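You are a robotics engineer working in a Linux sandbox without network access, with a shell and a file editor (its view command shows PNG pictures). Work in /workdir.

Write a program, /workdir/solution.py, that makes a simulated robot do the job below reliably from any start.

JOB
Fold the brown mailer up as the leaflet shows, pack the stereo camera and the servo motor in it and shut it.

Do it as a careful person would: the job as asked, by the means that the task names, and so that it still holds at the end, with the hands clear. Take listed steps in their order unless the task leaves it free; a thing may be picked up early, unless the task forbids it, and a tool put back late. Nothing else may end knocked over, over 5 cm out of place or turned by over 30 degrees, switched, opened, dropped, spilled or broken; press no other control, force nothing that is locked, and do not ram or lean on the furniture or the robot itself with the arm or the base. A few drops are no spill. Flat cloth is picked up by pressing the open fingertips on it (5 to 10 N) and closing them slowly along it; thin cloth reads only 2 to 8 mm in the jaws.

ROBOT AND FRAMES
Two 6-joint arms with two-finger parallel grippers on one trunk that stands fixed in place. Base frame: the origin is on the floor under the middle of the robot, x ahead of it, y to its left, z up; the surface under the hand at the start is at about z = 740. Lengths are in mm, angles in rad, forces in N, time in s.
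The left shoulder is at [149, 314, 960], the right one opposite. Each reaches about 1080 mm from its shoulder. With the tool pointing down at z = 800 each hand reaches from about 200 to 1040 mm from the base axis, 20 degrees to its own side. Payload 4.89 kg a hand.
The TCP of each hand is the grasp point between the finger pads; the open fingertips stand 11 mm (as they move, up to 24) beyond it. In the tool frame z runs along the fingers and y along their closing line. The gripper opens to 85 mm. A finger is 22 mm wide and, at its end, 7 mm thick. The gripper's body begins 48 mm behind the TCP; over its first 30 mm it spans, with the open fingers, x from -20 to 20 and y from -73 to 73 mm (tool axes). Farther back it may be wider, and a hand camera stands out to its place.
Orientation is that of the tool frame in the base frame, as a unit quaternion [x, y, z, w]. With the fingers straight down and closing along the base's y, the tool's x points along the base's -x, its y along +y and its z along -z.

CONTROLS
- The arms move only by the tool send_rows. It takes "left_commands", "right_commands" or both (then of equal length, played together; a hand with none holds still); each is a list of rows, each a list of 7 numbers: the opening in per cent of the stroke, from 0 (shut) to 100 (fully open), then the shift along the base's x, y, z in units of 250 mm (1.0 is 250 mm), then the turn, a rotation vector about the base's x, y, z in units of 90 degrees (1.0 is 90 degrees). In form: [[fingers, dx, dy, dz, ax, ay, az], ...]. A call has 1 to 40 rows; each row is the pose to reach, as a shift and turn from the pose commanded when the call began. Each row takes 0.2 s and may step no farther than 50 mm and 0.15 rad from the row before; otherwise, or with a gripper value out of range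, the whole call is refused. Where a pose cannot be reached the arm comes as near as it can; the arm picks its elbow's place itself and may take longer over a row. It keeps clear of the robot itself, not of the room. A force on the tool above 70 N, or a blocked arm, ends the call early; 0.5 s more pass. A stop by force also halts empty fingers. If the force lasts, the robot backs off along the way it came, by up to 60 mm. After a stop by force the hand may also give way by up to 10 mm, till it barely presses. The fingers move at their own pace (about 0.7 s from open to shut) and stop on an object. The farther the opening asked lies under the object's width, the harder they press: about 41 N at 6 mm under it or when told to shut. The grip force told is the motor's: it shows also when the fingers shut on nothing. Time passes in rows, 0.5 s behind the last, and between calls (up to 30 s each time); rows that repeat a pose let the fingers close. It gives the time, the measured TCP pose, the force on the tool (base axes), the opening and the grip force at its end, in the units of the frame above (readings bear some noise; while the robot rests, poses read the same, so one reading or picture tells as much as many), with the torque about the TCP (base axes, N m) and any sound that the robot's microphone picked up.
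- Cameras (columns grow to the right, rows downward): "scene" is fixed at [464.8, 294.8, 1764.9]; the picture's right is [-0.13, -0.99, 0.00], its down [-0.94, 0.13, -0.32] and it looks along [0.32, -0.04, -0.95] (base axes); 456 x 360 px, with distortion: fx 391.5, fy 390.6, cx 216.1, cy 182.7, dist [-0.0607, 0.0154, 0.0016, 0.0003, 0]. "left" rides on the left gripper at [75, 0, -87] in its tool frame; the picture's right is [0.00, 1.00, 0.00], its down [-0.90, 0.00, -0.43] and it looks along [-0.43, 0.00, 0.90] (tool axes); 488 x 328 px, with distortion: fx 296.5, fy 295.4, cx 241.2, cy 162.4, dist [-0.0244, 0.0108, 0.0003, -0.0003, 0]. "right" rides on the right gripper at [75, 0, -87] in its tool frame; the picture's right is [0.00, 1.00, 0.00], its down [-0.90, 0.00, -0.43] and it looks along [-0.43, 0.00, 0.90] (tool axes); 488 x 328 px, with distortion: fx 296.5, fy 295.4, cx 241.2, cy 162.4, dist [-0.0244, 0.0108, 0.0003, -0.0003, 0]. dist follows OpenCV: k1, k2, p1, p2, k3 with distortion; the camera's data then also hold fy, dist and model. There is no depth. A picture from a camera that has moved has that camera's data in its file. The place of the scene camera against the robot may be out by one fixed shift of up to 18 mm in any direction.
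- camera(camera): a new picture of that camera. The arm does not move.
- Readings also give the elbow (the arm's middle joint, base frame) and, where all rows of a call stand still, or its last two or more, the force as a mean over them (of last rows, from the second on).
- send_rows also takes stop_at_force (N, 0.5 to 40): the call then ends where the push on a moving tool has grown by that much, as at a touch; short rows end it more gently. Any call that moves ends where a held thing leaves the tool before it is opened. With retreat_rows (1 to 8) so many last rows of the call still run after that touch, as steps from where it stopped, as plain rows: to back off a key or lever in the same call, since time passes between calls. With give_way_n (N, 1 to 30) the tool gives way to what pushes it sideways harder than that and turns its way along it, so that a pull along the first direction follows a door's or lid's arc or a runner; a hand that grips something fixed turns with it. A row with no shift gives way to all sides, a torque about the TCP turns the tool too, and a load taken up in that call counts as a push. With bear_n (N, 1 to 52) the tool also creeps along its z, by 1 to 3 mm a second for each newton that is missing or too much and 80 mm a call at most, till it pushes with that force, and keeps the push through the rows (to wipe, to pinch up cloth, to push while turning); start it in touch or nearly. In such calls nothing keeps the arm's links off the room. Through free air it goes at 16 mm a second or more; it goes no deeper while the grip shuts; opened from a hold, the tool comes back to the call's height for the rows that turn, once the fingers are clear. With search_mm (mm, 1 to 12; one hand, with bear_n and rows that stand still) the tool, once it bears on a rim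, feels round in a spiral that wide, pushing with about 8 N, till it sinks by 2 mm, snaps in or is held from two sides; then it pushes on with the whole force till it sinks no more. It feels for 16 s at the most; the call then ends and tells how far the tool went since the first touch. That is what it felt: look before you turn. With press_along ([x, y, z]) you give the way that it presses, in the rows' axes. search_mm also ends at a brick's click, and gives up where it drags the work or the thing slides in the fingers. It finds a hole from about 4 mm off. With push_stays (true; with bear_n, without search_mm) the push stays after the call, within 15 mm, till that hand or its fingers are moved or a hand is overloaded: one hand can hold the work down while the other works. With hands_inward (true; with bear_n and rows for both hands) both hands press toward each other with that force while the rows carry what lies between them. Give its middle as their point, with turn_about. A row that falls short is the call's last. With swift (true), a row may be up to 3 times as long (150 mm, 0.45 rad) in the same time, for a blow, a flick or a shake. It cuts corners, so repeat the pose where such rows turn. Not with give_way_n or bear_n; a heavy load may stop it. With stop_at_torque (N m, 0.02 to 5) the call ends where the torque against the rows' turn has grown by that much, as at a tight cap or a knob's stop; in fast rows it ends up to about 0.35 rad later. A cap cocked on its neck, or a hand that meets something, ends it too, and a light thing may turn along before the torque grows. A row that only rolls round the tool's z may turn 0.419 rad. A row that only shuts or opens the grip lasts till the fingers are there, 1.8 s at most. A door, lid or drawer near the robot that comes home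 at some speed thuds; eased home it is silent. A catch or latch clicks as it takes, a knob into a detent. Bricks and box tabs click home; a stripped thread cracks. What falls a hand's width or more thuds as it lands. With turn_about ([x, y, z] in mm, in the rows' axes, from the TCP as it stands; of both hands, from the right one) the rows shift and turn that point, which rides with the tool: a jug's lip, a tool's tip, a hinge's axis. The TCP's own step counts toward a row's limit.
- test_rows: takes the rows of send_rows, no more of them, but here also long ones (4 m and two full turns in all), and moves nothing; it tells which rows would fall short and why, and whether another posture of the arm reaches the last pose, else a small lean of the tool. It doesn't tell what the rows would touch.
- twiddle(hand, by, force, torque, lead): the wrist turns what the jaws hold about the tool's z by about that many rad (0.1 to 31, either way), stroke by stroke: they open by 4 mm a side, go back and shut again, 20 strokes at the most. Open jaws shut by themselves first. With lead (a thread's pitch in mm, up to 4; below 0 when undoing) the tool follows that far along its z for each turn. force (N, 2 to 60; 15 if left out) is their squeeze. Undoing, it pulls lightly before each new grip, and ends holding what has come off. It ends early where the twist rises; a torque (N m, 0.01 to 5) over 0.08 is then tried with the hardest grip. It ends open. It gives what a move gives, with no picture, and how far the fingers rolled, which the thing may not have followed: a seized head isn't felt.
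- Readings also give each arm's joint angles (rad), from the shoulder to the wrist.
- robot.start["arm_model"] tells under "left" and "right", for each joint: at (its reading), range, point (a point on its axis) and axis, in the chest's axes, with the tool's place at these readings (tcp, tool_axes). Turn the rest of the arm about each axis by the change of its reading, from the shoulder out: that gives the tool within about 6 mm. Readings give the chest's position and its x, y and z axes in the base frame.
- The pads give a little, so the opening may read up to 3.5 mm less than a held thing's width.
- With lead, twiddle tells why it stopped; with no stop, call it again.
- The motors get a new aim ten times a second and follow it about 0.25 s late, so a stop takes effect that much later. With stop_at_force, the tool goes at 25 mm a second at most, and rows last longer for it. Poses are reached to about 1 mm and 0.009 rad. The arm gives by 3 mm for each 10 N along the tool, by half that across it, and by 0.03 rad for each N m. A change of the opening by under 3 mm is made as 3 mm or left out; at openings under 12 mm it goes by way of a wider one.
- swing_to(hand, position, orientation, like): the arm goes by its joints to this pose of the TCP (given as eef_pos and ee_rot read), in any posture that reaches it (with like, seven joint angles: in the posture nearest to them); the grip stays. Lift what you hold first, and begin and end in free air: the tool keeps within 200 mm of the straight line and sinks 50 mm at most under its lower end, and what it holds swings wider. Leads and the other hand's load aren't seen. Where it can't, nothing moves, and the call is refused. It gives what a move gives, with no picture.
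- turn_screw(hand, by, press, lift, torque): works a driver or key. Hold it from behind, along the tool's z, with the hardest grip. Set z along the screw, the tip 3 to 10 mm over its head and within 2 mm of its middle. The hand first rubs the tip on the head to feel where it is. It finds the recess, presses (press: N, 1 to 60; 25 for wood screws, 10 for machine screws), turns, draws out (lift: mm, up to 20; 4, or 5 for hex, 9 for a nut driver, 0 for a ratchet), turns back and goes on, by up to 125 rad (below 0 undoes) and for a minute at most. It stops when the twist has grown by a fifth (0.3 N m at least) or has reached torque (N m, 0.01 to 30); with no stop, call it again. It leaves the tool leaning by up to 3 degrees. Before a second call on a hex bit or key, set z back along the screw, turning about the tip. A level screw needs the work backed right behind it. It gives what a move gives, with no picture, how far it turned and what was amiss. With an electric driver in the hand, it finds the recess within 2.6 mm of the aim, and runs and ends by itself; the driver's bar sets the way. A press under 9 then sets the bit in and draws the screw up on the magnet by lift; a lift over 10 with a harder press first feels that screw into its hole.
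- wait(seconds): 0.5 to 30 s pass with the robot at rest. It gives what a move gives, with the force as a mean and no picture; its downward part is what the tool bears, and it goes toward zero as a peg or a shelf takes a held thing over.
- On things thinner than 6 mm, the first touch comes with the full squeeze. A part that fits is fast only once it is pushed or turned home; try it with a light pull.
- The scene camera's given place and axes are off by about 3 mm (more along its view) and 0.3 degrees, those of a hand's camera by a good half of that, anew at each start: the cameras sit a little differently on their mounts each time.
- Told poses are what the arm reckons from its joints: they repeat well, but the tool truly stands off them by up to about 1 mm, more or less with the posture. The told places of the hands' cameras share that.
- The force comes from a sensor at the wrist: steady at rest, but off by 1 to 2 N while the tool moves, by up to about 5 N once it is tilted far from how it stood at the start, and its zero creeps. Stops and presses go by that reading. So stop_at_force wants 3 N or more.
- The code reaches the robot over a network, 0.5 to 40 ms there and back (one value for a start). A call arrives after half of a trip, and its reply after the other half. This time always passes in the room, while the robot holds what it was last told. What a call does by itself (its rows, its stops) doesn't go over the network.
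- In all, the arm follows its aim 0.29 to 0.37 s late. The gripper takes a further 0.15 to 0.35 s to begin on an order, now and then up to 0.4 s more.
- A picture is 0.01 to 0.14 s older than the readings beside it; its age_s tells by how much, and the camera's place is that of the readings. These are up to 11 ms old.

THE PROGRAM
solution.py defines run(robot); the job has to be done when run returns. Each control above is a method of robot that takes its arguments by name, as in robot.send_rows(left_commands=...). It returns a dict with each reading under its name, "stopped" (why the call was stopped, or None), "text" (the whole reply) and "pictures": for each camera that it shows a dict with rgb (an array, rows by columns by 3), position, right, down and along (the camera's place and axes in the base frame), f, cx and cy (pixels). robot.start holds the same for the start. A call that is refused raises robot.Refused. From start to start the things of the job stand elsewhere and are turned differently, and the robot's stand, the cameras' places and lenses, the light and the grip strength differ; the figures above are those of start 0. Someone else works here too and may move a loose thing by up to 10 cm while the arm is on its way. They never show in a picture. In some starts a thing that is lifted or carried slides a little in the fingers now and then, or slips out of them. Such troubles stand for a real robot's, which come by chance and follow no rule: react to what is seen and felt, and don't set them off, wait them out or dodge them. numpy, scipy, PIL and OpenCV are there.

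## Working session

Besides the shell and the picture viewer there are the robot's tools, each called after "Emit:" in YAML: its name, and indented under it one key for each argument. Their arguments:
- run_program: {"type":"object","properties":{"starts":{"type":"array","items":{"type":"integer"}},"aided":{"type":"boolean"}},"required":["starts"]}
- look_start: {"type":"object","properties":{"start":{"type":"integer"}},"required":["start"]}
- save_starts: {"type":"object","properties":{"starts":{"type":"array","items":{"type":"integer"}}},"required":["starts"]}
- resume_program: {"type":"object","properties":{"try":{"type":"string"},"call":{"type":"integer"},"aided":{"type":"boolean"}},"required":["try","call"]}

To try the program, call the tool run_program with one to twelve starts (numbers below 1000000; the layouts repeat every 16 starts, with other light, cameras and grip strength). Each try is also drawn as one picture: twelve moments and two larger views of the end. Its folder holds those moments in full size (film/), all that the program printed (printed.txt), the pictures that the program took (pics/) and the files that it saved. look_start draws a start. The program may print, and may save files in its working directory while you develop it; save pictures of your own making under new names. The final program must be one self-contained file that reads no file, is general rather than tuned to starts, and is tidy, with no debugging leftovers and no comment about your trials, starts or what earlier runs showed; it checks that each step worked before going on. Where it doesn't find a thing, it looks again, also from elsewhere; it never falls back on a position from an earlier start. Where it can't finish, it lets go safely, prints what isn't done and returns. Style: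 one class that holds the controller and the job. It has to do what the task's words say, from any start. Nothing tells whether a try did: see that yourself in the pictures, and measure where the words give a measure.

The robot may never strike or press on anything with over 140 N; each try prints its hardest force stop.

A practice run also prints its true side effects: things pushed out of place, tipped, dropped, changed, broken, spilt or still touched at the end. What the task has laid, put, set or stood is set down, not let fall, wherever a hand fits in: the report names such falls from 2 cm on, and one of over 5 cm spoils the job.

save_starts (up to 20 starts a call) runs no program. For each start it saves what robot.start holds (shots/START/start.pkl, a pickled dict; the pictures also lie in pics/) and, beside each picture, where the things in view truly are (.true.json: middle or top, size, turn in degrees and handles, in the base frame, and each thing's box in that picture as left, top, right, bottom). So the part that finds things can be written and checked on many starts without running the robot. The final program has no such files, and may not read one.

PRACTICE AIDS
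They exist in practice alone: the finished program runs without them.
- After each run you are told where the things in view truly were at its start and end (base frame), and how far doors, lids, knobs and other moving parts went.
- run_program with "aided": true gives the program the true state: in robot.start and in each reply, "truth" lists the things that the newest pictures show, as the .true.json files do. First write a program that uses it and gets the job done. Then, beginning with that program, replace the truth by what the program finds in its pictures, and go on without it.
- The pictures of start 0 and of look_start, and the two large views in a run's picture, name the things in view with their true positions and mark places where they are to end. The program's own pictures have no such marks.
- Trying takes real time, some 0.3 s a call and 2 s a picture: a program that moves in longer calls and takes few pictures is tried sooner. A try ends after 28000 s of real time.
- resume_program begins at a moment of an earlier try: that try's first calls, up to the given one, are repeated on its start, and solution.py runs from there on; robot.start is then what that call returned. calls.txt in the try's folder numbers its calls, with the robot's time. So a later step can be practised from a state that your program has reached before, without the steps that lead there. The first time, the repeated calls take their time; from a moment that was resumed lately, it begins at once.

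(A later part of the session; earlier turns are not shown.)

```bash
cd /workdir && ls && wc -l src/* && cat src/a_head.py src/b_motion.py
```

```text
dev
pics
runs
shots
solution.py
src
src_045
start0
  163 src/a_head.py
  169 src/b_motion.py
  270 src/c_see.py
  114 src/d_bring.py
  280 src/e_fold.py
  162 src/f_pack.py
   90 src/g_shut.py
   99 src/h_job.py
 1347 total
"""Folds the brown mailer, packs the stereo camera and the servo motor in it and shuts it.

Lengths are in mm and angles in degrees unless said otherwise.  The mailer's frame has its origin in the
middle of the base panel, u to the mailer's right, v toward the lid and w up.  Points on the card are
given as they lie on the flat blank.  A hand's pose is that of the middle between its fingertips.
"""
import re

import cv2
import numpy as np
from scipy.spatial.transform import Rotation

HANDS = ("left", "right")
SIDE = {"left": -1, "right": 1}
OTHER = {"left": "right", "right": "left"}
U, V, W = np.eye(3)
OPEN = 85.0
HALF_CARD = 1.5
FINGER = 6.5
STARTED = 11
CAMERA, SERVO = "stereo camera", "servo motor"
ITEM_OUTLINES = {name: np.array([(x, y, 0), (-x, y, 0), (-x, -y, 0), (x, -y, 0)]) for name, x, y in ((CAMERA, 45, 17), (SERVO, 27, 22))}
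SERVO_PLACE = np.array([25.0, -178, -HALF_CARD])
MAP_CORNER, MAP_CELLS, MAP_CELL = np.array([100, -700]), (260, 340), 5


def sin(degrees):
    return np.sin(np.radians(degrees))


def cos(degrees):
    return np.cos(np.radians(degrees))


def unit(vector):
    return np.asarray(vector, float) / np.linalg.norm(vector)


def shift(*vector):
    pose = np.eye(4)
    pose[:3, 3] = np.ravel(vector)
    return pose


def spin(axis, degrees, about=(0, 0, 0)):
    pose = np.eye(4)
    pose[:3, :3] = cv2.Rodrigues(unit(axis) * np.radians(degrees))[0]
    pose[:3, 3] = about - pose[:3, :3] @ about
    return pose


def frame(origin, along, camera):
    """The hand's pose with the fingers pointing `along` and its camera on the side `camera`."""
    z = unit(along)
    y = unit(np.cross(z, camera))
    pose = shift(origin)
    pose[:3, :3] = np.column_stack([np.cross(y, z), y, z])
    return pose


def apply(pose, points):
    return np.asarray(points, float) @ pose[:3, :3].T + pose[:3, 3]


def nudge(offset):
    """The pose for a small shift (the first three numbers) and a small turn in degrees (the last three)."""
    pose = shift(offset[:3])
    pose[:3, :3] = cv2.Rodrigues(np.radians(offset[3:6]))[0]
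    return pose


def placed(x, y, z, yaw):
    return shift(x, y, z) @ spin(W, yaw)


def level(azimuth):
    return np.array([cos(azimuth), sin(azimuth), 0.0])


def heading(pose):
    return np.degrees(np.arctan2(pose[1, 0], pose[0, 0]))


def wrapped(degrees):
    return (degrees + 180) % 360 - 180


def turn_between(first, second):
    return Rotation.from_matrix(second[:3, :3] @ first[:3, :3].T).as_rotvec()


def tip_reach(gap):
    """How far the fingertips stand beyond the TCP: they swing forward as the gripper shuts."""
    return 11 + 57.15 * (np.sqrt(1 - (gap / 114.3 - 0.103) ** 2) - 0.767)


def hues(colours):
    """How much warmer than the table these colours are, and how light."""
    return np.log((colours[..., 0] + 1e-3) / (colours[..., 2] + 1e-3)), colours.mean(-1)


def disc(radius):
    return cv2.getStructuringElement(cv2.MORPH_ELLIPSE, (2 * int(radius) + 1,) * 2)


def blobs(mask):
    return cv2.findContours(mask, cv2.RETR_EXTERNAL, cv2.CHAIN_APPROX_SIMPLE)[0]


def creases():
    """For each panel of the blank: the panel it hangs on, a point on the crease and the crease's axis."""
    table = {"front": (None, -54 * V, -U), "back": (None, 54 * V, U),
             "lid": ("back", 113 * V, U), "tuck": ("lid", 217.5 * V, U)}
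    for side, s in SIDE.items():
        for name, parent, u in (("front ear", "front", 85), ("back ear", "back", 85), ("wing", "lid", 77),
                                ("outer", None, 88), ("top", side + " outer", 147), ("inner", side + " top", 154)):
            table[f"{side} {name}"] = (parent, s * u * U, -s * V)
    return table


def outlines():
    """For each panel of the blank (None is the base): the corners of its outline."""
    halves = {None: [(88, -54), (88, 54)], "back": [(85, 54), (85, 113)], "lid": [(77, 113), (77, 217.5)],
              "front": [(0, -102.5), (7, -105.5), (10, -112.5), (85, -112.5), (85, -54)],
              "tuck": [(73, 217.5), (73, 251), (71.5, 258.5), (67, 265), (60.5, 269), (53, 270.5)]}
    table = {name: half + [(-u, v) for u, v in half[::-1] if u] for name, half in halves.items()}
    ear = [(85, 56), (131, 56), (134.5, 59), (134.5, 95), (108, 109.5), (85, 111)]
    inner = [(154, 51), (211, 48), (211, 36), (213.5, 35), (213.5, 20), (211, 19)]
    right = {"front ear": [(u, -v) for u, v in ear], "back ear": ear,
             "wing": [(77, 116), (83, 116.5), (98, 126), (114, 141), (126.5, 160), (126.5, 194), (77, 211)],
             "outer": [(88, -55), (147, -55), (147, 55), (88, 55)], "top": [(147, -52), (154, -52), (154, 52), (147, 52)],
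             "inner": inner + [(u, -v) for u, v in inner[::-1]]}
    for side, s in SIDE.items():
        table.update({f"{side} {name}": [(s * u, v) for u, v in corners] for name, corners in right.items()})
    return {name: np.array([(u, v, 0.0) for u, v in corners]) for name, corners in table.items()}


def edge_marks(corners, spacing=6):
    """Points along an outline, away from its corners, and the outward direction at each."""
    points, outward = [], []
    ahead = np.roll(corners, -1, axis=0) - corners
    sense = np.sign(np.cross(corners, ahead)[:, 2].sum())
    for corner, edge in zip(corners, ahead):
        count = int(np.linalg.norm(edge) / spacing)
        points += [corner + (k + 0.5) / count * edge for k in range(count)]
        outward += [sense * np.cross(unit(edge), W)] * count
    return np.array(points), np.array(outward)


CREASES = creases()
OUTLINES = outlines()
RIM = np.vstack([edge_marks(corners, 18)[0].reshape(-1, 3) for corners in OUTLINES.values()] + list(OUTLINES.values()))
MARKS = {name: edge_marks(corners) for name, corners in OUTLINES.items()}


def flap(name):
    """Where a flap is best started: a point on its crease, the way to its edge and how far that is."""
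    if name == "front":
        return np.array([-42.0, -54, 0]), -V, 58.5
    side, kind = name.split(" ", 1)
    u, v, length = {"back ear": (85, 77, 49.5), "inner": (154, 0, 57), "wing": (77, 177, 49.5)}[kind]
    return np.array([SIDE[side] * u, v, 0.0]), SIDE[side] * U, length


class MailerPacker:
    def __init__(self, robot):
        self.robot = robot
        self.now = dict(robot.start)
        self.arms = robot.start["arm_model"]
        self.aim = {hand: self.measured(hand) for hand in HANDS}
        self.gap = {hand: min(OPEN, self.now[hand + "_finger_gap"]) for hand in HANDS}
        self.table = 740.0
        self.box = self.spot = shift(700, 0, self.table + HALF_CARD)
        self.folds = dict.fromkeys(CREASES, 0.0)
        self.clicks, self.pushing = 0, set()
        self.unloaded = {hand: self.force(hand) for hand in HANDS}
        self.items, self.casts, self.maps, self.seen = {}, {}, {}, {}
        self.mounts = {camera: np.zeros(6) for camera in (*HANDS, "scene")}

    # ------------------------------------------------------------------ arms

    def measured(self, hand):
        pose = shift(self.now[hand + "_eef_pos"])
        pose[:3, :3] = Rotation.from_quat(self.now[hand + "_ee_rot"]).as_matrix()
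        return pose

    def tips(self, hand):
        return self.aim[hand] @ shift(tip_reach(self.gap[hand]) * W)

    def force(self, hand):
        return np.array(self.now[hand + "_force"], float)

    def chain(self, hand, joints):
        """The TCP's pose at these joint angles (rad), with a point on each joint's axis and the axes."""
        arm = self.arms[hand]
        pose, points, axes = shift(self.now["chest position"]), [], []
        for k, angle in zip((0, 1, 3, 4, 5, 6), joints):
            point, axis = np.array(arm["point"][k]), np.array(arm["axis"][k])
            points.append(apply(pose, point))
            axes.append(pose[:3, :3] @ axis)
            pose = pose @ spin(axis, np.degrees(angle - arm["at"][k]), point)
        tool = frame(arm["tcp"], arm["tool_axes"][2], arm["tool_axes"][0])
        return pose @ tool, np.array(points), np.array(axes)

    def joints_for(self, hand, tcp):
        """Joint angles for a pose of the TCP in the arm's starting posture, or None where it is out of reach."""
        joints = np.delete(self.arms[hand]["at"], 2).astype(float)
        for _ in range(40):
            pose, points, axes = self.chain(hand, joints)
            z = pose[:3, 2]
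            error = np.r_[(tcp[:3, 3] - pose[:3, 3]) / 300, np.cross(z, tcp[:3, 2])]
            if np.abs(error).max() < 1e-3:
                roll = turn_between(pose, tcp) @ axes[5]
                joints[5] = (joints[5] + roll + np.pi) % (2 * np.pi) - np.pi
                return joints
            slope = np.hstack([np.cross(axes, pose[:3, 3] - points) / 300, axes - np.outer(axes @ z, z)])[:5].T
            step = np.linalg.solve(slope.T @ slope + 1e-4 * np.eye(5), slope.T @ error)
            joints[:5] += step * min(1, 0.35 / np.abs(step).max())
        return None

    def rows_for(self, hand, way, step, turn):
        """Cuts a list of (pose, gap) into short steps."""
        last, rows = self.tips(hand), []
        for pose, gap in way:
            move, rotation = pose[:3, 3] - last[:3, 3], turn_between(last, pose)
            swing = 24 * np.linalg.norm(rotation)
            count = int(np.ceil(max(np.linalg.norm(move) / step, (np.linalg.norm(move) + swing) / 36,
                                    np.degrees(np.linalg.norm(rotation)) / turn, 1) - 1e-6))
            for part in np.arange(1, count + 1) / count:
                row = shift(last[:3, 3] + part * move)
                row[:3, :3] = cv2.Rodrigues(part * rotation)[0] @ last[:3, :3]
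                rows.append((row, gap))
            last = pose
        return rows

    def move(self, ways, step=36, turn=8, carrying=False, **options):
        """Plays a list of (pose, gap) for one or both hands.  Gives the reason of an early stop, or None.
        Card that moves in the jaws is reported as lost; that ends the move only if the hand is `carrying`."""
        rows = {hand: self.rows_for(hand, way, step, turn) for hand, way in ways.items()}
        while any(rows.values()):
            count = min(40, max(map(len, rows.values())))
            parts = {hand: [(pose @ shift(-tip_reach(gap) * W), gap) for pose, gap in (way + way[-1:] * count)[:count]]
                     for hand, way in rows.items() if way}
            commands = {hand + "_commands": [
                [float(np.clip(100 * gap / OPEN, 0, 100))]
                + ((pose[:3, 3] - self.aim[hand][:3, 3]) / 250).tolist()
                + (turn_between(self.aim[hand], pose) / (np.pi / 2)).tolist() for pose, gap in part]
                for hand, part in parts.items()}
            self.now.update(self.robot.send_rows(**commands, **options))
            self.clicks += self.now["text"].count("click")
            stop, row = self.now["stopped"], re.search(r"stopped in row (\d+)", self.now["text"])
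            done = min(count, int(row[1])) if stop and row else count
            for hand, part in parts.items():
                self.aim[hand], self.gap[hand] = part[done - 1]
            if stop:
                rows = {hand: rows[hand][min(done, len(rows[hand])) - 1:] if rows.get(hand) else [(self.tips(hand), self.gap[hand])]
                        for hand in HANDS if hand in rows or hand not in self.pushing}
            else:
                rows = {hand: way[done:] for hand, way in rows.items()}
            for hand in HANDS:
                if stop or hand in parts and hand in self.pushing:
                    self.aim[hand] = self.measured(hand)
            self.pushing -= set(parts)
            if stop and (carrying or "left the tool" not in self.now["text"]):
                return stop
            rows = {hand: self.rows_for(hand, way, step, turn) for hand, way in rows.items()}
        return None

    def push_down(self, hand, newtons):
        """The hand keeps pushing down with this force until it is moved again."""
        self.move({hand: [(self.tips(hand), self.gap[hand])] * 8}, bear_n=float(newtons + self.unloaded[hand][2]),
                  press_along=[0, 0, -1], push_stays=True)
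        self.pushing.add(hand)

    def grip(self, hand, gap):
        self.move({hand: [(self.tips(hand), gap)] * 4})

    def back_off(self, hand, distance, gap=None):
        self.move({hand: [(self.tips(hand) @ shift(-distance * W), self.gap[hand] if gap is None else gap)]})

    def route(self, hand, goal, gap, via=()):
        """A way through free air over the points `via`; the hand turns as its joints allow."""
        start = self.tips(hand)
        first = np.delete(self.now[hand + "_joint angles"], 2)
        last = self.joints_for(hand, goal @ shift(-tip_reach(gap) * W))
        if last is None:
            raise RuntimeError(f"the {hand} hand can't reach its place")
        corners = np.array([start[:3, 3], *via, goal[:3, 3]])
        lengths = np.r_[0, np.cumsum(np.linalg.norm(np.diff(corners, axis=0), axis=1) + 1e-6)]
        count = int(max(lengths[-1] / 30, np.abs(last - first).max() / 0.1, 1)) + 1
        way = []
        for part in np.arange(1, count) / count:
            pose = self.chain(hand, first + part * (last - first))[0]
            pose[:3, 3] = [np.interp(part * lengths[-1], lengths, axis) for axis in corners.T]
            way.append((pose, gap))
        return way + [(goal, gap)]

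    def travel(self, hand, goal, gap, via=()):
        """Goes to a pose in free air.  There the hand must stand where it is aimed, which sets the aim right."""
        if self.move({hand: self.route(hand, goal, gap, via)}):
            raise RuntimeError(f"the {hand} hand met something on its way")
        off = np.linalg.inv(self.aim[hand]) @ self.measured(hand)
        if "out of reach" not in self.now["text"] and (np.linalg.norm(off[:3, 3]) > 1.6 or np.linalg.norm(turn_between(off, np.eye(4))) > 0.02):
            self.now.update(self.robot.wait(seconds=0.5))
            self.aim[hand] = self.measured(hand)
            self.move({hand: [(goal, gap)]})
        self.unloaded[hand] = self.force(hand)

    def fly(self, hand, goal, gap):
        """Up, across and down, well over the things that lie on the table."""
        ends = [self.tips(hand)[:3, 3], goal[:3, 3]]
        self.travel(hand, goal, gap, [(*end[:2], max(end[2], self.table + 130)) for end in ends])

    def park(self, *hands):
        """Takes the hands up and aside, out of the scene camera's view."""
        ways = {}
        for hand in hands:
            goal = frame((370, -490 * SIDE[hand], self.table + 350), -W, -U)
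            ways[hand] = self.route(hand, goal, OPEN, [(*self.tips(hand)[:2, 3], max(self.tips(hand)[2, 3], self.table + 300))])
        self.move(ways)

    def hazard(self, hand, tips):
        """What speaks against a pose of the hand: 0 where the arm reaches it easily and clear of tall things."""
        joints = self.joints_for(hand, tips @ shift(-18 * W))
        if joints is None or joints[2] < 0.38 or abs(joints[5]) > 2.98:
            return np.inf
        points = self.chain(hand, joints)[1]
        body = np.vstack([apply(tips, [(0, 0, 0), (0, 50, -75), (0, -50, -75), (82, 0, -124), (0, 0, -160), (0, 0, -242)]), points[3:5]])
        radius = np.array([20, 30, 30, 25, 50, 55, 65, 60])
        low = body[:, 2] - radius < self.table + 280
        return np.sum(low * np.maximum(0, radius + 15 - self.room("tall", body))) + max(0, 280 - np.linalg.norm((points[5] - points[0])[:2]))
```

```bash
cd /workdir && cat src/e_fold.py
```

```text
    # ------------------------------------------------------------------ folding

    def pinch(self, hand, pose, to=0, gap=34, via=(), standoff=70):
        """Comes up along the fingers and shuts them on the card, or to the gap `to` as a loose fork."""
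        self.travel(hand, pose @ shift(-standoff * W), gap, via)
        self.move({hand: [(pose, gap)]}, step=15)
        self.move({hand: [(pose, part) for part in np.linspace(gap, to, 5)[1:]] + [(pose, to)] * 3})

    def holds_card(self, hand):
        return 1.5 < self.now[hand + "_finger_gap"] < 5

    def bend(self, hand, name, grasp, *stages, press=0.0, hold=0):
        """Carries a panel in the fingers so that the creases go through the given angles."""
        way = []
        for stage in stages:
            count = int(np.ceil(max(abs(angle - self.folds[key]) for key, angle in stage.items()) / 6)) or 1
            start = dict(self.folds)
            for part in np.arange(1, count + 1) / count:
                self.folds.update({key: start[key] + part * (angle - start[key]) for key, angle in stage.items()})
                way.append((shift(-press * W) @ self.panel(name) @ grasp, self.gap[hand]))
        self.move({hand: way + way[-1:] * hold})

    def let_go(self, hand, gap=26, distance=80):
        self.grip(hand, gap)
        self.back_off(hand, distance)

    def bear_down(self, hand, newtons):
        """Sets the hand's height so that it pushes down with this force and stays stiff."""
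        for _ in range(4):
            missing = newtons - (self.force(hand) - self.unloaded[hand])[2]
            if abs(missing) < 0.25 * newtons:
                return
            self.move({hand: [(shift(-np.clip(missing / 3.5, -3, 3) * W) @ self.tips(hand), self.gap[hand])] * 2})

    def tip_up(self, hand, name, camera, angle=55, depth=13, via=()):
        """Starts a flat flap with one hand: one fingertip bears on the crease, the other pad carries the edge up."""
        crease, out, length = flap(name)
        axis, heel = np.cross(out, W), crease - 1.5 * out + HALF_CARD * W
        span = length + 1.5 - FINGER

        def straddle(fold, height, slack):
            flat = frame(heel + (FINGER + (span + max(slack, 0)) / 2) * out, -W, camera)
            return self.box @ shift(height * W) @ spin(axis, 0.97 * fold - 2, heel) @ flat, span + slack

        self.travel(hand, *straddle(0, 70, 7), via)
        if not self.sight(self.picture(hand), 2) and not self.holds_card(OTHER[hand]):
            return False
        self.move({hand: [straddle(0, 40, 7), straddle(0, 4, 7)]}, step=15)
        self.move({hand: [straddle(0, -depth, 7)] * 2}, step=4)
        self.move({hand: [straddle(0, -depth, slack) for slack in (3, -1, -9, -9, -9, -9)]})
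        arc = [straddle(fold, -depth, -9) for fold in (2, 4, 7, *np.linspace(10, angle, 12))]
        self.move({hand: arc + arc[-1:] * 10})
        self.move({hand: [straddle(fold, -depth, -9) for fold in np.linspace(angle, 24, 6)[1:]]
                   + [straddle(24, -7, 0), straddle(24, -2, 0), straddle(24, 2, 9), straddle(24, 5, 9), straddle(24, 65, 9)]})
        self.folds[name] = 0.34 * angle
        return True

    def started(self, hand, name, play):
        """Looks whether a flap stands high enough for a finger to get under it."""
        self.sight(self.picture(hand), play)
        angle = self.seen.get(name, self.folds[name])
        self.folds[name] = angle if angle > 7 else 0.0
        return angle > 7

    def scoop(self, hand, name, camera):
        """Slides the lower finger under a started flap of the loose blank and pinches it by its edge."""
        crease, out, length = flap(name)
        up, inward = cos(43) * out + sin(43) * W, cos(43) * W - sin(43) * out

        def jaws(ahead, height, gap):
            edge = crease + length * (cos(self.folds[name]) * out + sin(self.folds[name]) * W)
            return self.box @ frame(edge - ahead * out + height * W - 11 * up + (gap / 2 - 1.5) * inward, -up, camera), gap

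        self.travel(hand, *jaws(-25, 60, 24))
        if not self.started(hand, name, 3) or not self.seen:
            return None
        self.move({hand: [jaws(-25, 60, 24), jaws(-25, 0, 24), jaws(0, -1, 24)]}, step=8)
        self.move({hand: [jaws(0, 3, 24), jaws(0, 7, 17), jaws(0, 11, 10)] + [jaws(0, 14, 0)] * 4})
        self.box = self.box @ shift(length * (cos(self.folds[name]) - cos(43)) * out)
        self.folds[name] = 43
        grasp = frame(crease + (length - 11) * out, -out, camera)
        self.bend(hand, name, grasp, {name: 43})
        if self.holds_card(hand):
            return grasp
        self.let_go(hand)
        return None

    def shovel(self, hand, name, camera, grasp):
        """With the mailer held, the lower finger slides under a started flap and lifts it into the jaws."""
        crease, out, length = flap(name)
        inward = cos(52) * W - sin(52) * out

        def lower_tip(distance, height):
            tip = crease + distance * out + height * W
            return self.box @ frame(tip + 20 * inward, -(cos(52) * out + sin(52) * W), camera), 40

        self.travel(hand, *lower_tip(length + 18, 55), self.detour(hand) if "inner" in name else ())
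        if not self.started(hand, name, 2):
            return False
        low, self.folds[name] = max(4.5, length * sin(self.folds[name]) - 13), 55
        goal, normal = self.panel(name) @ grasp, self.panel(name)[:3, 2]
        self.move({hand: [lower_tip(length + 13, low), lower_tip(length - 14, low), lower_tip(22, 17),
                          (shift(18.5 * normal) @ goal, 40)]}, step=8)
        self.move({hand: [(shift((gap - 3) / 2 * normal) @ goal, gap) for gap in (33, 26, 19, 12)] + [(goal, 0)] * 4})
        if self.holds_card(hand):
            return True
        self.let_go(hand)
        self.folds[name] = 0.0
        return False

    def take_flap(self, hand, name, camera, grasp, start):
        """Gets a flap of the held mailer into the jaws; `start` raises it off the table where it lies flat."""
        for _ in range(4):
            if self.folds[name] < STARTED:
                start()
            if self.shovel(hand, name, camera, grasp):
                return
        raise RuntimeError(f"the {name} panel won't come up")

    def front_grasp(self, u, slant=0.0, camera=U, up=27):
        return frame((u, -54 - up, 0), (-sin(slant), cos(slant), 0), camera)

    def ear_grasp(self, side, wall, slant, out, up):
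        s, t = SIDE[side], 1 if wall == "back" else -1
        return frame((s * (85 + out), t * (54 + up), 0), (-s * sin(slant), -t * cos(slant), 0), s * t * U)

    def hold_grasp(self, hand):
        return self.front_grasp(42 * SIDE[hand], 25 * SIDE[hand], SIDE[hand] * U)

    def hold_front(self, hand):
        """Takes over the front wall from the other hand.  Bearing on the table with it holds the mailer still."""
        for _ in range(3):
            self.pinch(hand, shift(-1 * W) @ self.panel("front") @ self.hold_grasp(hand), via=self.detour(hand), standoff=60)
            if self.holds_card(hand):
                self.let_go(OTHER[hand])
                self.bear_down(hand, 9)
                return
            self.let_go(hand, 34)
            self.sight(self.picture(hand))
        raise RuntimeError("the front wall can't be taken over")

    def detour(self, hand, v=None):
        here = apply(np.linalg.inv(self.box), self.tips(hand)[:3, 3])
        return [apply(self.box, (SIDE[hand] * max(abs(here[0]), 130), here[1] if v is None else v, max(here[2], 125)))]

    def pin_base(self):
        """The right hand presses the loose blank down, in line with the push that will start the front wall."""
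        pin = frame((flap("front")[0][0], 42, HALF_CARD), (-0.35, -0.42, -0.84), U + 0.6 * V)
        self.travel("right", shift(70 * W) @ self.box @ pin, 0, self.detour("right"))
        if not self.sight(self.picture("right"), 2):
            return False
        self.move({"right": [(shift(4 * W) @ self.box @ pin, 0)]}, step=15)
        self.move({"right": [(shift(-3 * W) @ self.box @ pin, 0)] * 2}, step=3)
        self.push_down("right", 20)
        return True

    def start_front_wall(self):
        """A pad pushes on the front wall's edge and carries it up by friction."""
        crease, out, length = flap("front")

        def pad(fold, reach, height=0.0):
            tip = crease + reach * (cos(fold) * out + sin(fold) * W) + (height - min(fold / 3.5, 8)) * W
            return self.box @ frame(tip + 24 * (sin(12) * W - cos(12) * out), -(sin(12) * out + cos(12) * W), -U), 48

        self.travel("left", *pad(0, length + 7, 70), self.detour("left"))
        self.sight(self.picture("left"), 2)
        self.move({"left": [pad(0, length + 7, 5)]}, step=15)
        self.move({"left": [pad(0, length + 7, -1), pad(0, length - 5, -1), pad(0, length - 5, -1)]}, step=2.5)
        self.move({"left": [pad(fold, length - 5 + fold / 15, -1) for fold in (2, 4, 7, *range(10, 56, 5), 55, 55, 55, 55)]
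                   + [pad(35, length + 1, 6), pad(25, length + 16, 12), pad(25, length + 20, 35)]})
        self.folds["front"] = 17

    def raise_front_wall(self):
        """Card springs back, so each crease is folded well past square and held there for a moment."""
        grasp, pin = self.hold_grasp("left"), self.tips("right")
        self.take_flap("left", "front", -U, grasp, self.start_front_wall)
        self.move({"right": [(shift(apply(self.box, (170, 0, 110)) - pin[:3, 3]) @ pin, 0)]})
        self.bend("left", "front", grasp, {"front": 128}, hold=12)
        self.bend("left", "front", grasp, {"front": 68})
        if not self.holds_card("left"):
            raise RuntimeError("the front wall has slipped away")

    def raise_back_wall(self, hand):
        """The back wall is raised by one of its ears."""
        ear = hand + " back ear"
        grasp = self.ear_grasp(hand, "back", 48, 20, 22)
        self.take_flap(hand, ear, -V, grasp, lambda: self.tip_up(hand, ear, -V, via=self.detour(hand)))
        self.bend(hand, ear, grasp, {"back": 30, ear: 42}, {"back": 72, ear: 2}, {"back": 128, ear: -2}, press=1, hold=12)
        self.bend(hand, ear, grasp, {"back": 52, ear: 18})
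        if not self.release_card(hand, 26):
            raise RuntimeError("the back wall has slipped away")
        self.folds["back"] = 51

    def release_card(self, hand, gap=20, distance=80):
        """Lets go of a panel, and tells whether it was still in the jaws."""
        if self.gap[hand]:
            self.grip(hand, 0)
        held = self.holds_card(hand)
        self.let_go(hand, gap, distance)
        return held

    def fold_ear(self, hand, wall):
        """The jaws take the ear as a loose fork.  At the back the hand comes in more upright than the wall
        leans, which keeps the arm near the robot."""
        ear, lean = f"{hand} {wall} ear", self.folds[wall]
        grasp = self.ear_grasp(hand, wall, 42, 29, 27) if wall == "back" else self.ear_grasp(hand, wall, 0, 37, 34)
        for self.folds[ear] in (self.folds[ear], 30, 60):
            upright, pose = self.panel(ear, {"back": 72}) @ grasp, self.panel(ear) @ grasp
            pose[:3, :3] = upright[:3, :3]
            self.pinch(hand, pose, 20, 36, self.detour(hand), standoff=55)
            self.move({hand: [(upright, 13)] + [(upright, 6)] * 3})
            self.folds[wall] = 72 if wall == "back" else lean
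            self.bend(hand, ear, grasp, {ear: 60}, {ear: 140, wall: lean}, hold=10)
            self.bend(hand, ear, grasp, {ear: 64})
            if self.release_card(hand):
                return
        raise RuntimeError(f"the {ear} won't fold in")

    def raise_side(self, hand):
        """Creases the inner wall, then stands the outer wall up by it."""
        s, inner, outer = SIDE[hand], hand + " inner", hand + " outer"
        grasp = frame((183 * s, 0, 0), -s * U, -V)
        self.take_flap(hand, inner, -V, grasp, lambda: self.tip_up(hand, inner, -V, 42, via=self.detour(hand)))
        self.bend(hand, inner, grasp, {outer: 15, inner: 78}, hold=5)
        self.bend(hand, inner, grasp, {outer: 50, inner: 30}, {outer: 89, inner: 15}, hold=10)
        self.bend(hand, inner, grasp, {outer: 42, inner: 30})
        if not self.release_card(hand, 20, 60):
            raise RuntimeError(f"the {hand} side wall has slipped away")

    def right_walls(self, hand):
        """The other hand stands the front wall up.  This one rights the back wall by the top of its ear and
        comes to rest on both ears of its side, which keeps both walls upright."""
        s, other = SIDE[hand], OTHER[hand]
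        self.bend(other, "front", self.hold_grasp(other), {"front": 90}, press=3)

        def on_ear(part, press):
            wall = self.folds["back"] + part * (90 - self.folds["back"])
            up, inward = cos(wall) * V + sin(wall) * W, cos(wall) * W - sin(wall) * V
            corner = 54 * V + 46.2 * up + 40 * inward + s * (95 - 9 * part) * U + press * (0.48 * -inward - 0.88 * up)
            tilt, gap = 17 * part - 10, 13 if part > 0.45 else 0
            ahead = -cos(tilt) * V - sin(tilt) * W
            return self.box @ frame(corner + (FINGER + gap / 2) * ahead, sin(tilt) * V - cos(tilt) * W, s * U), gap

        self.travel(hand, shift(60 * W) @ on_ear(0, 0)[0], 0, self.detour(hand))
        self.move({hand: [on_ear(0, -4)]}, step=12)
        self.move({hand: [on_ear(0, 3)] + [on_ear(part, 4) for part in np.linspace(0, 1, 15)]
                   + [(shift(-3 * s * self.box[:3, 0]) @ on_ear(1, 4)[0], 13)] * 2}, step=5)
        self.push_down(hand, 15)
        self.folds.update({"back": 90, hand + " back ear": 88, hand + " front ear": 88})
        self.let_go(other)

    def astride(self, hand, u, w, gap, tilt=38, lean=0):
        """The jaws across a side wall, with the lowest corner of the inner pad at u and w."""
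        s = SIDE[hand]
        along = spin(U, tilt)[:3, :3] @ (-s * sin(lean) * U - cos(lean) * W)
        corner = np.array([s * u, 0.8 * (tilt - 8), w + 11 * sin(tilt)])
        return self.box @ frame(corner + gap / 2 * (s * cos(lean) * U - sin(lean) * W), along, -V), gap

    def roll_side(self, hand):
        """Pushes the inner wall over the top and down into the mailer."""
        self.travel(hand, *self.astride(hand, 216, 104, 0, 8, 45), self.detour(hand))
        self.sight(self.picture(hand), 2)
        self.move({hand: [self.astride(hand, u, w, gap, 8, lean) for u, w, gap, lean in (
            (216, 44, 0, 45), (190, 36, 0, 45), (160, 55, 0, 45), (130, 77, 0, 42), (88, 97, 0, 32), (66, 93, 0, 20), (56, 83, 20, 8))]}, step=8)
        self.move({hand: [self.astride(hand, *place) for place in (
            (54, 79, 38, 8, 4), (52, 75, 54, 10), (49, 55, 54, 20), (50, 43, 48, 27), (52, 29, 41, 34), (55, 20, 37), (58, 15, 33))]}, 5, 4)

    def seat_tabs(self, hand):
        """Squeezes the rolled wall together.  The inner pad then keeps the tabs over their slots while the palm
        presses the wall's top down until both click.  The hand ends up holding the mailer by this wall."""
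        clicks = self.clicks
        self.move({hand: [self.astride(hand, u, 15 - (u - 60) / 5, 87 - u) for u in (60, 63, 66, 69, 72, 75)]})
        for out, deep in ((82.5, -13), (83.5, -17), (85, -20)):
            self.move({hand: [self.astride(hand, 85, 11, 0)] * 5 + [self.astride(hand, 78, 11, 21)] * 3
                       + [self.astride(hand, out, w, 21, 38, -5) for w in (10, 8, deep, deep, deep)]}, step=2)
            self.move({hand: [self.astride(hand, 77, 11, 21)]}, step=5)
            if self.clicks >= clicks + 2:
                self.move({hand: [self.astride(hand, 85, 9, 0)] * 5 + [self.astride(hand, 85, 6, 0)]})
                return
        raise RuntimeError(f"the tabs of the {hand} side wall aren't in their slots")
```

```bash
cd /workdir && cat src/h_job.py && cat dev/s8.py && cat dev/s7.py && cat dev/build.py && cat dev/harness.py
```

```text
    # ------------------------------------------------------------------ the job

    def fold_end_walls(self):
        for _ in range(4):
            self.bring_blank()
            self.park("left")
            if self.calibrate("right", 3) and self.pin_base():
                return self.raise_front_wall()
            self.park("right")
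            self.find_mailer("left")
        raise RuntimeError("the blank doesn't stay in its place")

    def fold_back(self):
        self.hold_front("right")
        self.raise_back_wall("left")

    def fold_left_ears(self):
        self.fold_ear("left", "back")
        self.fold_ear("left", "front")

    def fold_right_ears(self):
        self.hold_front("left")
        self.fold_ear("right", "front")
        self.fold_ear("right", "back")

    def raise_sides(self):
        self.raise_side("right")
        self.hold_front("right")
        self.raise_side("left")

    def lock_right(self):
        self.right_walls("left")
        self.roll_side("right")
        self.seat_tabs("right")

    def lock_left(self):
        self.back_off("left", 80)
        self.roll_side("left")
        self.seat_tabs("left")
        for hand in HANDS:
            self.let_go(hand, 24, 90)
        for side in HANDS:
            self.folds.update({side + " front ear": 90, side + " back ear": 90, side + " outer": 90, side + " top": 90, side + " inner": 90})
        self.folds.update(front=90, back=90)

    def pack_camera(self):
        self.pack("left", CAMERA)

    def pack_servo(self):
        self.pack("right", SERVO)

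    def fold_wings(self):
        self.park("right")
        self.press_side("left")
        self.fold_wing("right")
        self.press_side("right")
        self.back_off("left", 70)
        self.fold_wing("left")

    def shut(self):
        self.fold_tuck_flap("left")
        self.shut_lid("left")
        self.press_lid("left")
        self.back_off("right", 80)
        self.park("right")
        self.folds["lid"] = 87
        shot = self.look_down("left", apply(self.box, 15 * V), heading(self.box) + 125, 260)
        if not self.sight(shot, 2) or self.seen.get("lid", 90) < 80:
            raise RuntimeError("the lid doesn't stay shut")

    def steps(self):
        return (self.survey, self.clear_work_spot, self.bring_blank, self.fold_end_walls, self.fold_back, self.fold_left_ears,
                self.fold_right_ears, self.raise_sides, self.lock_right, self.lock_left, self.pack_camera, self.pack_servo, self.fold_wings, self.shut)

    def stand_back(self):
        """Sets down what a hand may still carry, lets go and takes both hands away."""
        for hand in HANDS:
            if self.now[hand + "_finger_gap"] > 14 and self.holds_item(hand):
                self.move({hand: [(shift((self.table - self.tips(hand)[2, 3]) * W) @ self.tips(hand), self.gap[hand])]}, step=5, stop_at_force=5)
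            if self.tips(hand)[2, 3] < self.table + 230:
                self.let_go(hand, min(OPEN, self.now[hand + "_finger_gap"] + 16), 70)
        self.park(*HANDS)

    def work(self):
        steps = self.steps()
        for done, step in enumerate(steps):
            try:
                step()
            except (RuntimeError, self.robot.Refused) as trouble:
                print(f"Stopped, because {trouble}.  Not done:", ", ".join(rest.__name__.replace("_", " ") for rest in steps[done:]))
                break
        else:
            print("The mailer is folded, packed and shut.")
        self.stand_back()


def run(robot):
    MailerPacker(robot).work()
def note(b, hand, tag=''):
    b.robot.camera(camera=hand); t = b.robot.truth; g = lambda n: t.get('brown mailer ' + n, {}).get('now', np.nan)
    o, p, i = g(hand + ' outer wall'), g(hand + ' wall top'), g(hand + ' inner wall')
    u = 88 + 59 * cos(o) + 7 * cos(o + p) + 59.5 * cos(o + p + i); w = 59 * sin(o) + 7 * sin(o + p) + 59.5 * sin(o + p + i)
    D = np.linalg.inv(b.box) @ b.true_box(); m = apply(np.linalg.inv(b.box), (b.measured(hand) @ shift(tip_reach(b.gap[hand]) * W))[:3, 3])
    print('%s %d o%.1f t%.1f i%.1f tab %.1f %.1f f%.1f b%.1f' % (tag, b.robot.n, o, p, i, u, w, g('front wall'), g('back wall')), 'd', D[:2, 3], '%.0f' % heading(D), 'at', m, *b.hands(HANDS))
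def script(b):
    h = 'right'
    if b.stage('lock_right'):
        b.right_walls('left'); b.tell('', 'left'); b.roll_side(h); note(b, h, 'rolled')
        b.move({h: [b.astride(h, u, 15 - (u - 60) / 5, 87 - u) for u in (60, 63, 66, 69, 72, 75)]}); note(b, h, 'squeeze')
    if b.stage('seat'):
        b.move({h: [b.astride(h, 85, 11, 0)] * 5}); note(b, h, 'pinch')
        b.move({'left': [(shift(5 * W) @ b.tips('left'), b.gap['left'])]}); note(b, h, 'lift')
        b.move({h: [b.astride(h, 78, 11, 21)] * 3}); note(b, h, 'ease')
        for w in (10, 3, -3, -6, -9, -12, -15):
            b.move({h: [b.astride(h, 82.5, w, 21, 38, -5)]}, step=2); note(b, h, 'w%d' % w)
        for u in (84.5, 86.5):
            b.move({h: [b.astride(h, u, -13, 21, 38, -5)]}, step=2); note(b, h, 'u%d' % u)
FILM = {}
VERBOSE = ()
LOOKS = ()
def script(b):
    plain, plain_move = b.travel, b.move
    def travel(hand, *a, **k):
        plain(hand, *a, **k)
        if traceback.extract_stack()[-2].name not in ('fly', 'tip_up'):
            b.picture(hand); b.told(traceback.extract_stack()[-2].name)
    def move(ways, *a, **k):
        r = plain_move(ways, *a, **k)
        b.robot.camera(camera=b.filming); b.told('%d %s' % (b.robot.n, ' '.join(str(apply(np.linalg.inv(b.box), b.tips(h)[:3, 3])) + ' g%.1f' % b.now[h + '_finger_gap'] for h in ways)))
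        return r
    for step in b.steps():
        if b.stage(step.__name__):
            b.verbose = step.__name__ in VERBOSE
            if step.__name__ in LOOKS: b.travel = travel
            b.filming = FILM.get(step.__name__)
            if b.filming: b.move = move
            try: step()
            finally:
                b.__dict__.pop('travel', None); b.__dict__.pop('move', None)
#!/usr/bin/env python3
"""build.py                      -> final solution.py
   build.py script.py [run stage] [-stop]  -> dev solution.py"""
import sys, glob, pickle, base64
src = ''.join(open(f).read() for f in sorted(glob.glob('/workdir/src/*.py'))).rstrip() + '\n'
args = [a for a in sys.argv[1:] if not a.startswith('-')]; stop = [a[1:] for a in sys.argv[1:] if a.startswith('-')]
if args:
    src += open('/workdir/dev/harness.py').read() + open(args[0]).read()
    state, resume = '', None
    if len(args) > 1:
        d = glob.glob('/workdir/runs/%03d_start%s' % (int(args[1].split('_')[0]), (args[1].split('_') + ['*'])[1]))[0]; resume = args[3] if len(args) > 3 else args[2]
        raw = open('%s/state_%s.pk' % (d, args[2]), 'rb').read(); state = base64.b64encode(raw).decode()
        print('resume try', d.split('/')[-1], 'call', pickle.loads(raw)[0])
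    src += '\nSTATE = %r\nRESUME = %r\nSTOP = _STOP = %r\n' % (state, resume, stop[0] if stop else None)
compile(src, 'solution.py', 'exec')
open('/workdir/solution.py', 'w').write(src)


# ======================================================================= dev harness
import sys, builtins, pickle, base64, traceback, time as _time
np.set_printoptions(precision=1, suppress=True, linewidth=200)
_log = open('log.txt', 'w')
def print(*a, **k):
    builtins.print(*a, **k, file=_log, flush=True)
SHORT = {n: ''.join(w[0] for w in n.split()) for n in CREASES}
TRUE = {'front wall': 'front', 'back wall': 'back', 'lid': 'lid', 'tuck flap': 'tuck'}
for _s in HANDS:
    for _a, _b in (('front ear', 'front ear'), ('back ear', 'back ear'), ('outer wall', 'outer'), ('wall top', 'top'), ('inner wall', 'inner'), ('lid wing', 'wing')):
        TRUE[f'{_s} {_a}'] = f'{_s} {_b}'
DEFAULTS = {'clicks': 0, 'pushing': set(), 'unloaded': {h: np.zeros(3) for h in HANDS}}
class Counted:
    def __init__(s, robot, n):
        s._r, s.n, s.start, s.Refused, s.truth = robot, n, dict(robot.start), robot.Refused, {}
        s.note(robot.start)
    def note(s, rep):
        t = rep.get('truth')
        if t:
            s.seen = {x['name']: x for x in (t.get('things', t) if isinstance(t, dict) else t)}
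            s.truth.update(s.seen)
    def __getattr__(s, name):
        f = getattr(s._r, name)
        def call(**k):
            rep = f(**k); s.n += 1; s.note(rep)
            more = [l for l in rep.get('text', '').split('\n') if l and not l.startswith(('left_', 'right_', 'chest', 'time_s', 'left joints', 'right joints'))]
            if name == 'wait': print('   wait', s.n)
            if name != 'camera' and more and not (len(more) == 1 and 'mean' in more[0]): print('   [%d]' % s.n, ' | '.join(more)[:260])
            return rep
        return call
class Dev(MailerPacker):
    verbose = False
    def stage(s, name):
        if s.skip and s.skip != name: return False
        s.skip = None
        if name == STOP: raise StopIteration
        pickle.dump((s.robot.n, {k: v for k, v in s.__dict__.items() if k not in ('robot', 'skip', 'verbose')} | {'now': {k: v for k, v in s.now.items() if k != 'pictures'}}, s.robot.truth), open('state_%s.pk' % name, 'wb'))
        print('== %s call %d t %.0f' % (name, s.robot.n, s.now['time_s']))
        return True
    def true_box(s):
        t = s.robot.truth['brown mailer']
        return shift(*t['centre'][:2], s.table + HALF_CARD) @ spin(W, t['yaw'])
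    def true_folds(s):
        return {TRUE[n[13:]]: t['now'] for n, t in s.robot.seen.items() if n[13:] in TRUE}
    def tell(s, tag='', cam='scene'):
        s.robot.camera(camera=cam); s.told(tag)
    def told(s, tag=''):
        if 'brown mailer' not in s.robot.truth: return
        D = np.linalg.inv(s.box) @ s.true_box(); t = s.robot.truth['brown mailer']
        print('  T', tag, ' '.join('%s%d' % (SHORT[k], a) for k, a in sorted(s.true_folds().items()) if abs(a) > 2), '| d', D[:2, 3], '%.0f' % np.degrees(np.arctan2(D[1, 0], D[0, 0])),
              'z%.0f tilt%s' % (t['centre'][2], t.get('tilt')), '' if 'brown mailer' in s.robot.seen else 'UNSEEN', *s.hands())
    def hands(s, which=None):
        return ['%s%s g%.1f/%.0f' % (h[0].upper(), (s.box[:3, :3].T @ s.force(h)).round(0), s.now[h + '_finger_gap'], s.now[h + '_gripper_force']) for h in which or HANDS if which or np.linalg.norm(s.force(h)) > 1.5]
    def move(s, ways, *a, **k):
        r = super().move(ways, *a, **k)
        if s.verbose:
            print('   m%d' % s.robot.n, *[apply(np.linalg.inv(s.box), s.tips(h)[:3, 3]) for h in ways], *s.hands(ways), *[x for x in s.hands() if x[0].lower() not in [h[0] for h in ways]])
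        return r
    def picture(s, camera):
        shot = super().picture(camera)
        if getattr(s.robot, 'truth', None) is not None:
            pickle.dump({'box': s.box, 'folds': dict(s.folds), 'mounts': dict(s.mounts), 'casts': s.casts, 'truth': getattr(s.robot, 'seen', {}), 'camera': camera,
                         'shot': {k: (v.astype(np.float16) if k == 'rgb' else v) for k, v in shot.items()}, 'who': [f.name for f in traceback.extract_stack()[-5:-1]]}, open('look_%03d.pk' % s.robot.n, 'wb'))
        return shot
    def fit_mailer(s, shots, play=4.0, calibrate=()):
        old = s.box; r = super().fit_mailer(shots, play, calibrate); D = np.linalg.inv(old) @ s.box; e = ''
        if 'brown mailer' in getattr(s.robot, 'seen', {}):
            E = np.linalg.inv(s.true_box()) @ s.box; tf = s.true_folds()
            e = 'err %s ' % np.r_[E[:2, 3], heading(E)] + ' '.join('%s%d/%d' % (SHORT[k], a, tf[k]) for k, a in s.seen.items() if k in tf and abs(a - tf[k]) > 4)
        if 'brown mailer' in getattr(s.robot, 'seen', {}): e += ' |' + ' '.join('%s%d' % (SHORT[k], a) for k, a in sorted(tf.items()) if abs(a - s.folds[k]) > 9)
        print('  fit%d %s %s %.2f/%d moved %s' % (s.robot.n, traceback.extract_stack()[-3].name, shots[0]['camera'][0], *r, np.r_[D[:2, 3], heading(D)]), e, *[s.mounts[c] for c in calibrate])
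        return r
    def find_item(s, shot, name, near=None):
        p = super().find_item(shot, name, near); t = getattr(s.robot, 'seen', {}).get(name)
        print('  item%d' % s.robot.n, name[:5], shot['camera'][0], None if p is None else np.r_[p[:2, 3], heading(p)] - (0 if t is None else np.r_[t['centre'][:2], t['yaw']]), '' if t is None else t['centre'])
        return p
    def choose_handle(s, *a):
        r = super().choose_handle(*a); print('  handle %.0f' % r[0], r[1], r[2][1], r[3][1], len(r[4]), 'spot', s.spot[:2, 3]); return r
    def peek(s, hand, eye, at, down=-W, via=()):
        """aim a hand camera (box frame)"""
        eye, at = apply(s.box, eye), apply(s.box, at)
        along = unit(at - eye); dn = s.box[:3, :3] @ np.array(down, float); dn = unit(dn - along * (dn @ along))
        R = np.column_stack([np.cross(dn, along), dn, along]) @ np.array([[0, 1, 0], [-.903, 0, -.43], [-.43, 0, .903]])
        P = shift(eye - R @ [75, 0, -87]); P[:3, :3] = Rotation.from_matrix(R).as_matrix()
        s.travel(hand, P @ shift(tip_reach(s.gap[hand]) * W), s.gap[hand], via)
def run(robot):
    n, state, truth = pickle.loads(base64.b64decode(STATE)) if STATE else (0, None, {})
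    r = Counted(robot, n)
    if state:
        r.truth = {**truth, **r.truth}; r.seen = r.truth
        b = Dev.__new__(Dev); b.__dict__.update(DEFAULTS); b.__dict__.update(state); b.robot = r
    else:
        b = Dev(r)
    b.skip = RESUME
    try:
        script(b)
        b.skip = None; b.stage('end')
    except StopIteration:
        b.skip = None; globals()['STOP'] = None; b.stage(_STOP)
    except Exception:
        tb = traceback.extract_tb(sys.exc_info()[2]); print('FAILED', repr(sys.exc_info()[1]), 'call', r.n, '/'.join('%s:%d' % (f.name, f.lineno) for f in tb[2:]))
        r.camera(camera='left'); r.camera(camera='right'); b.told('fail')
```

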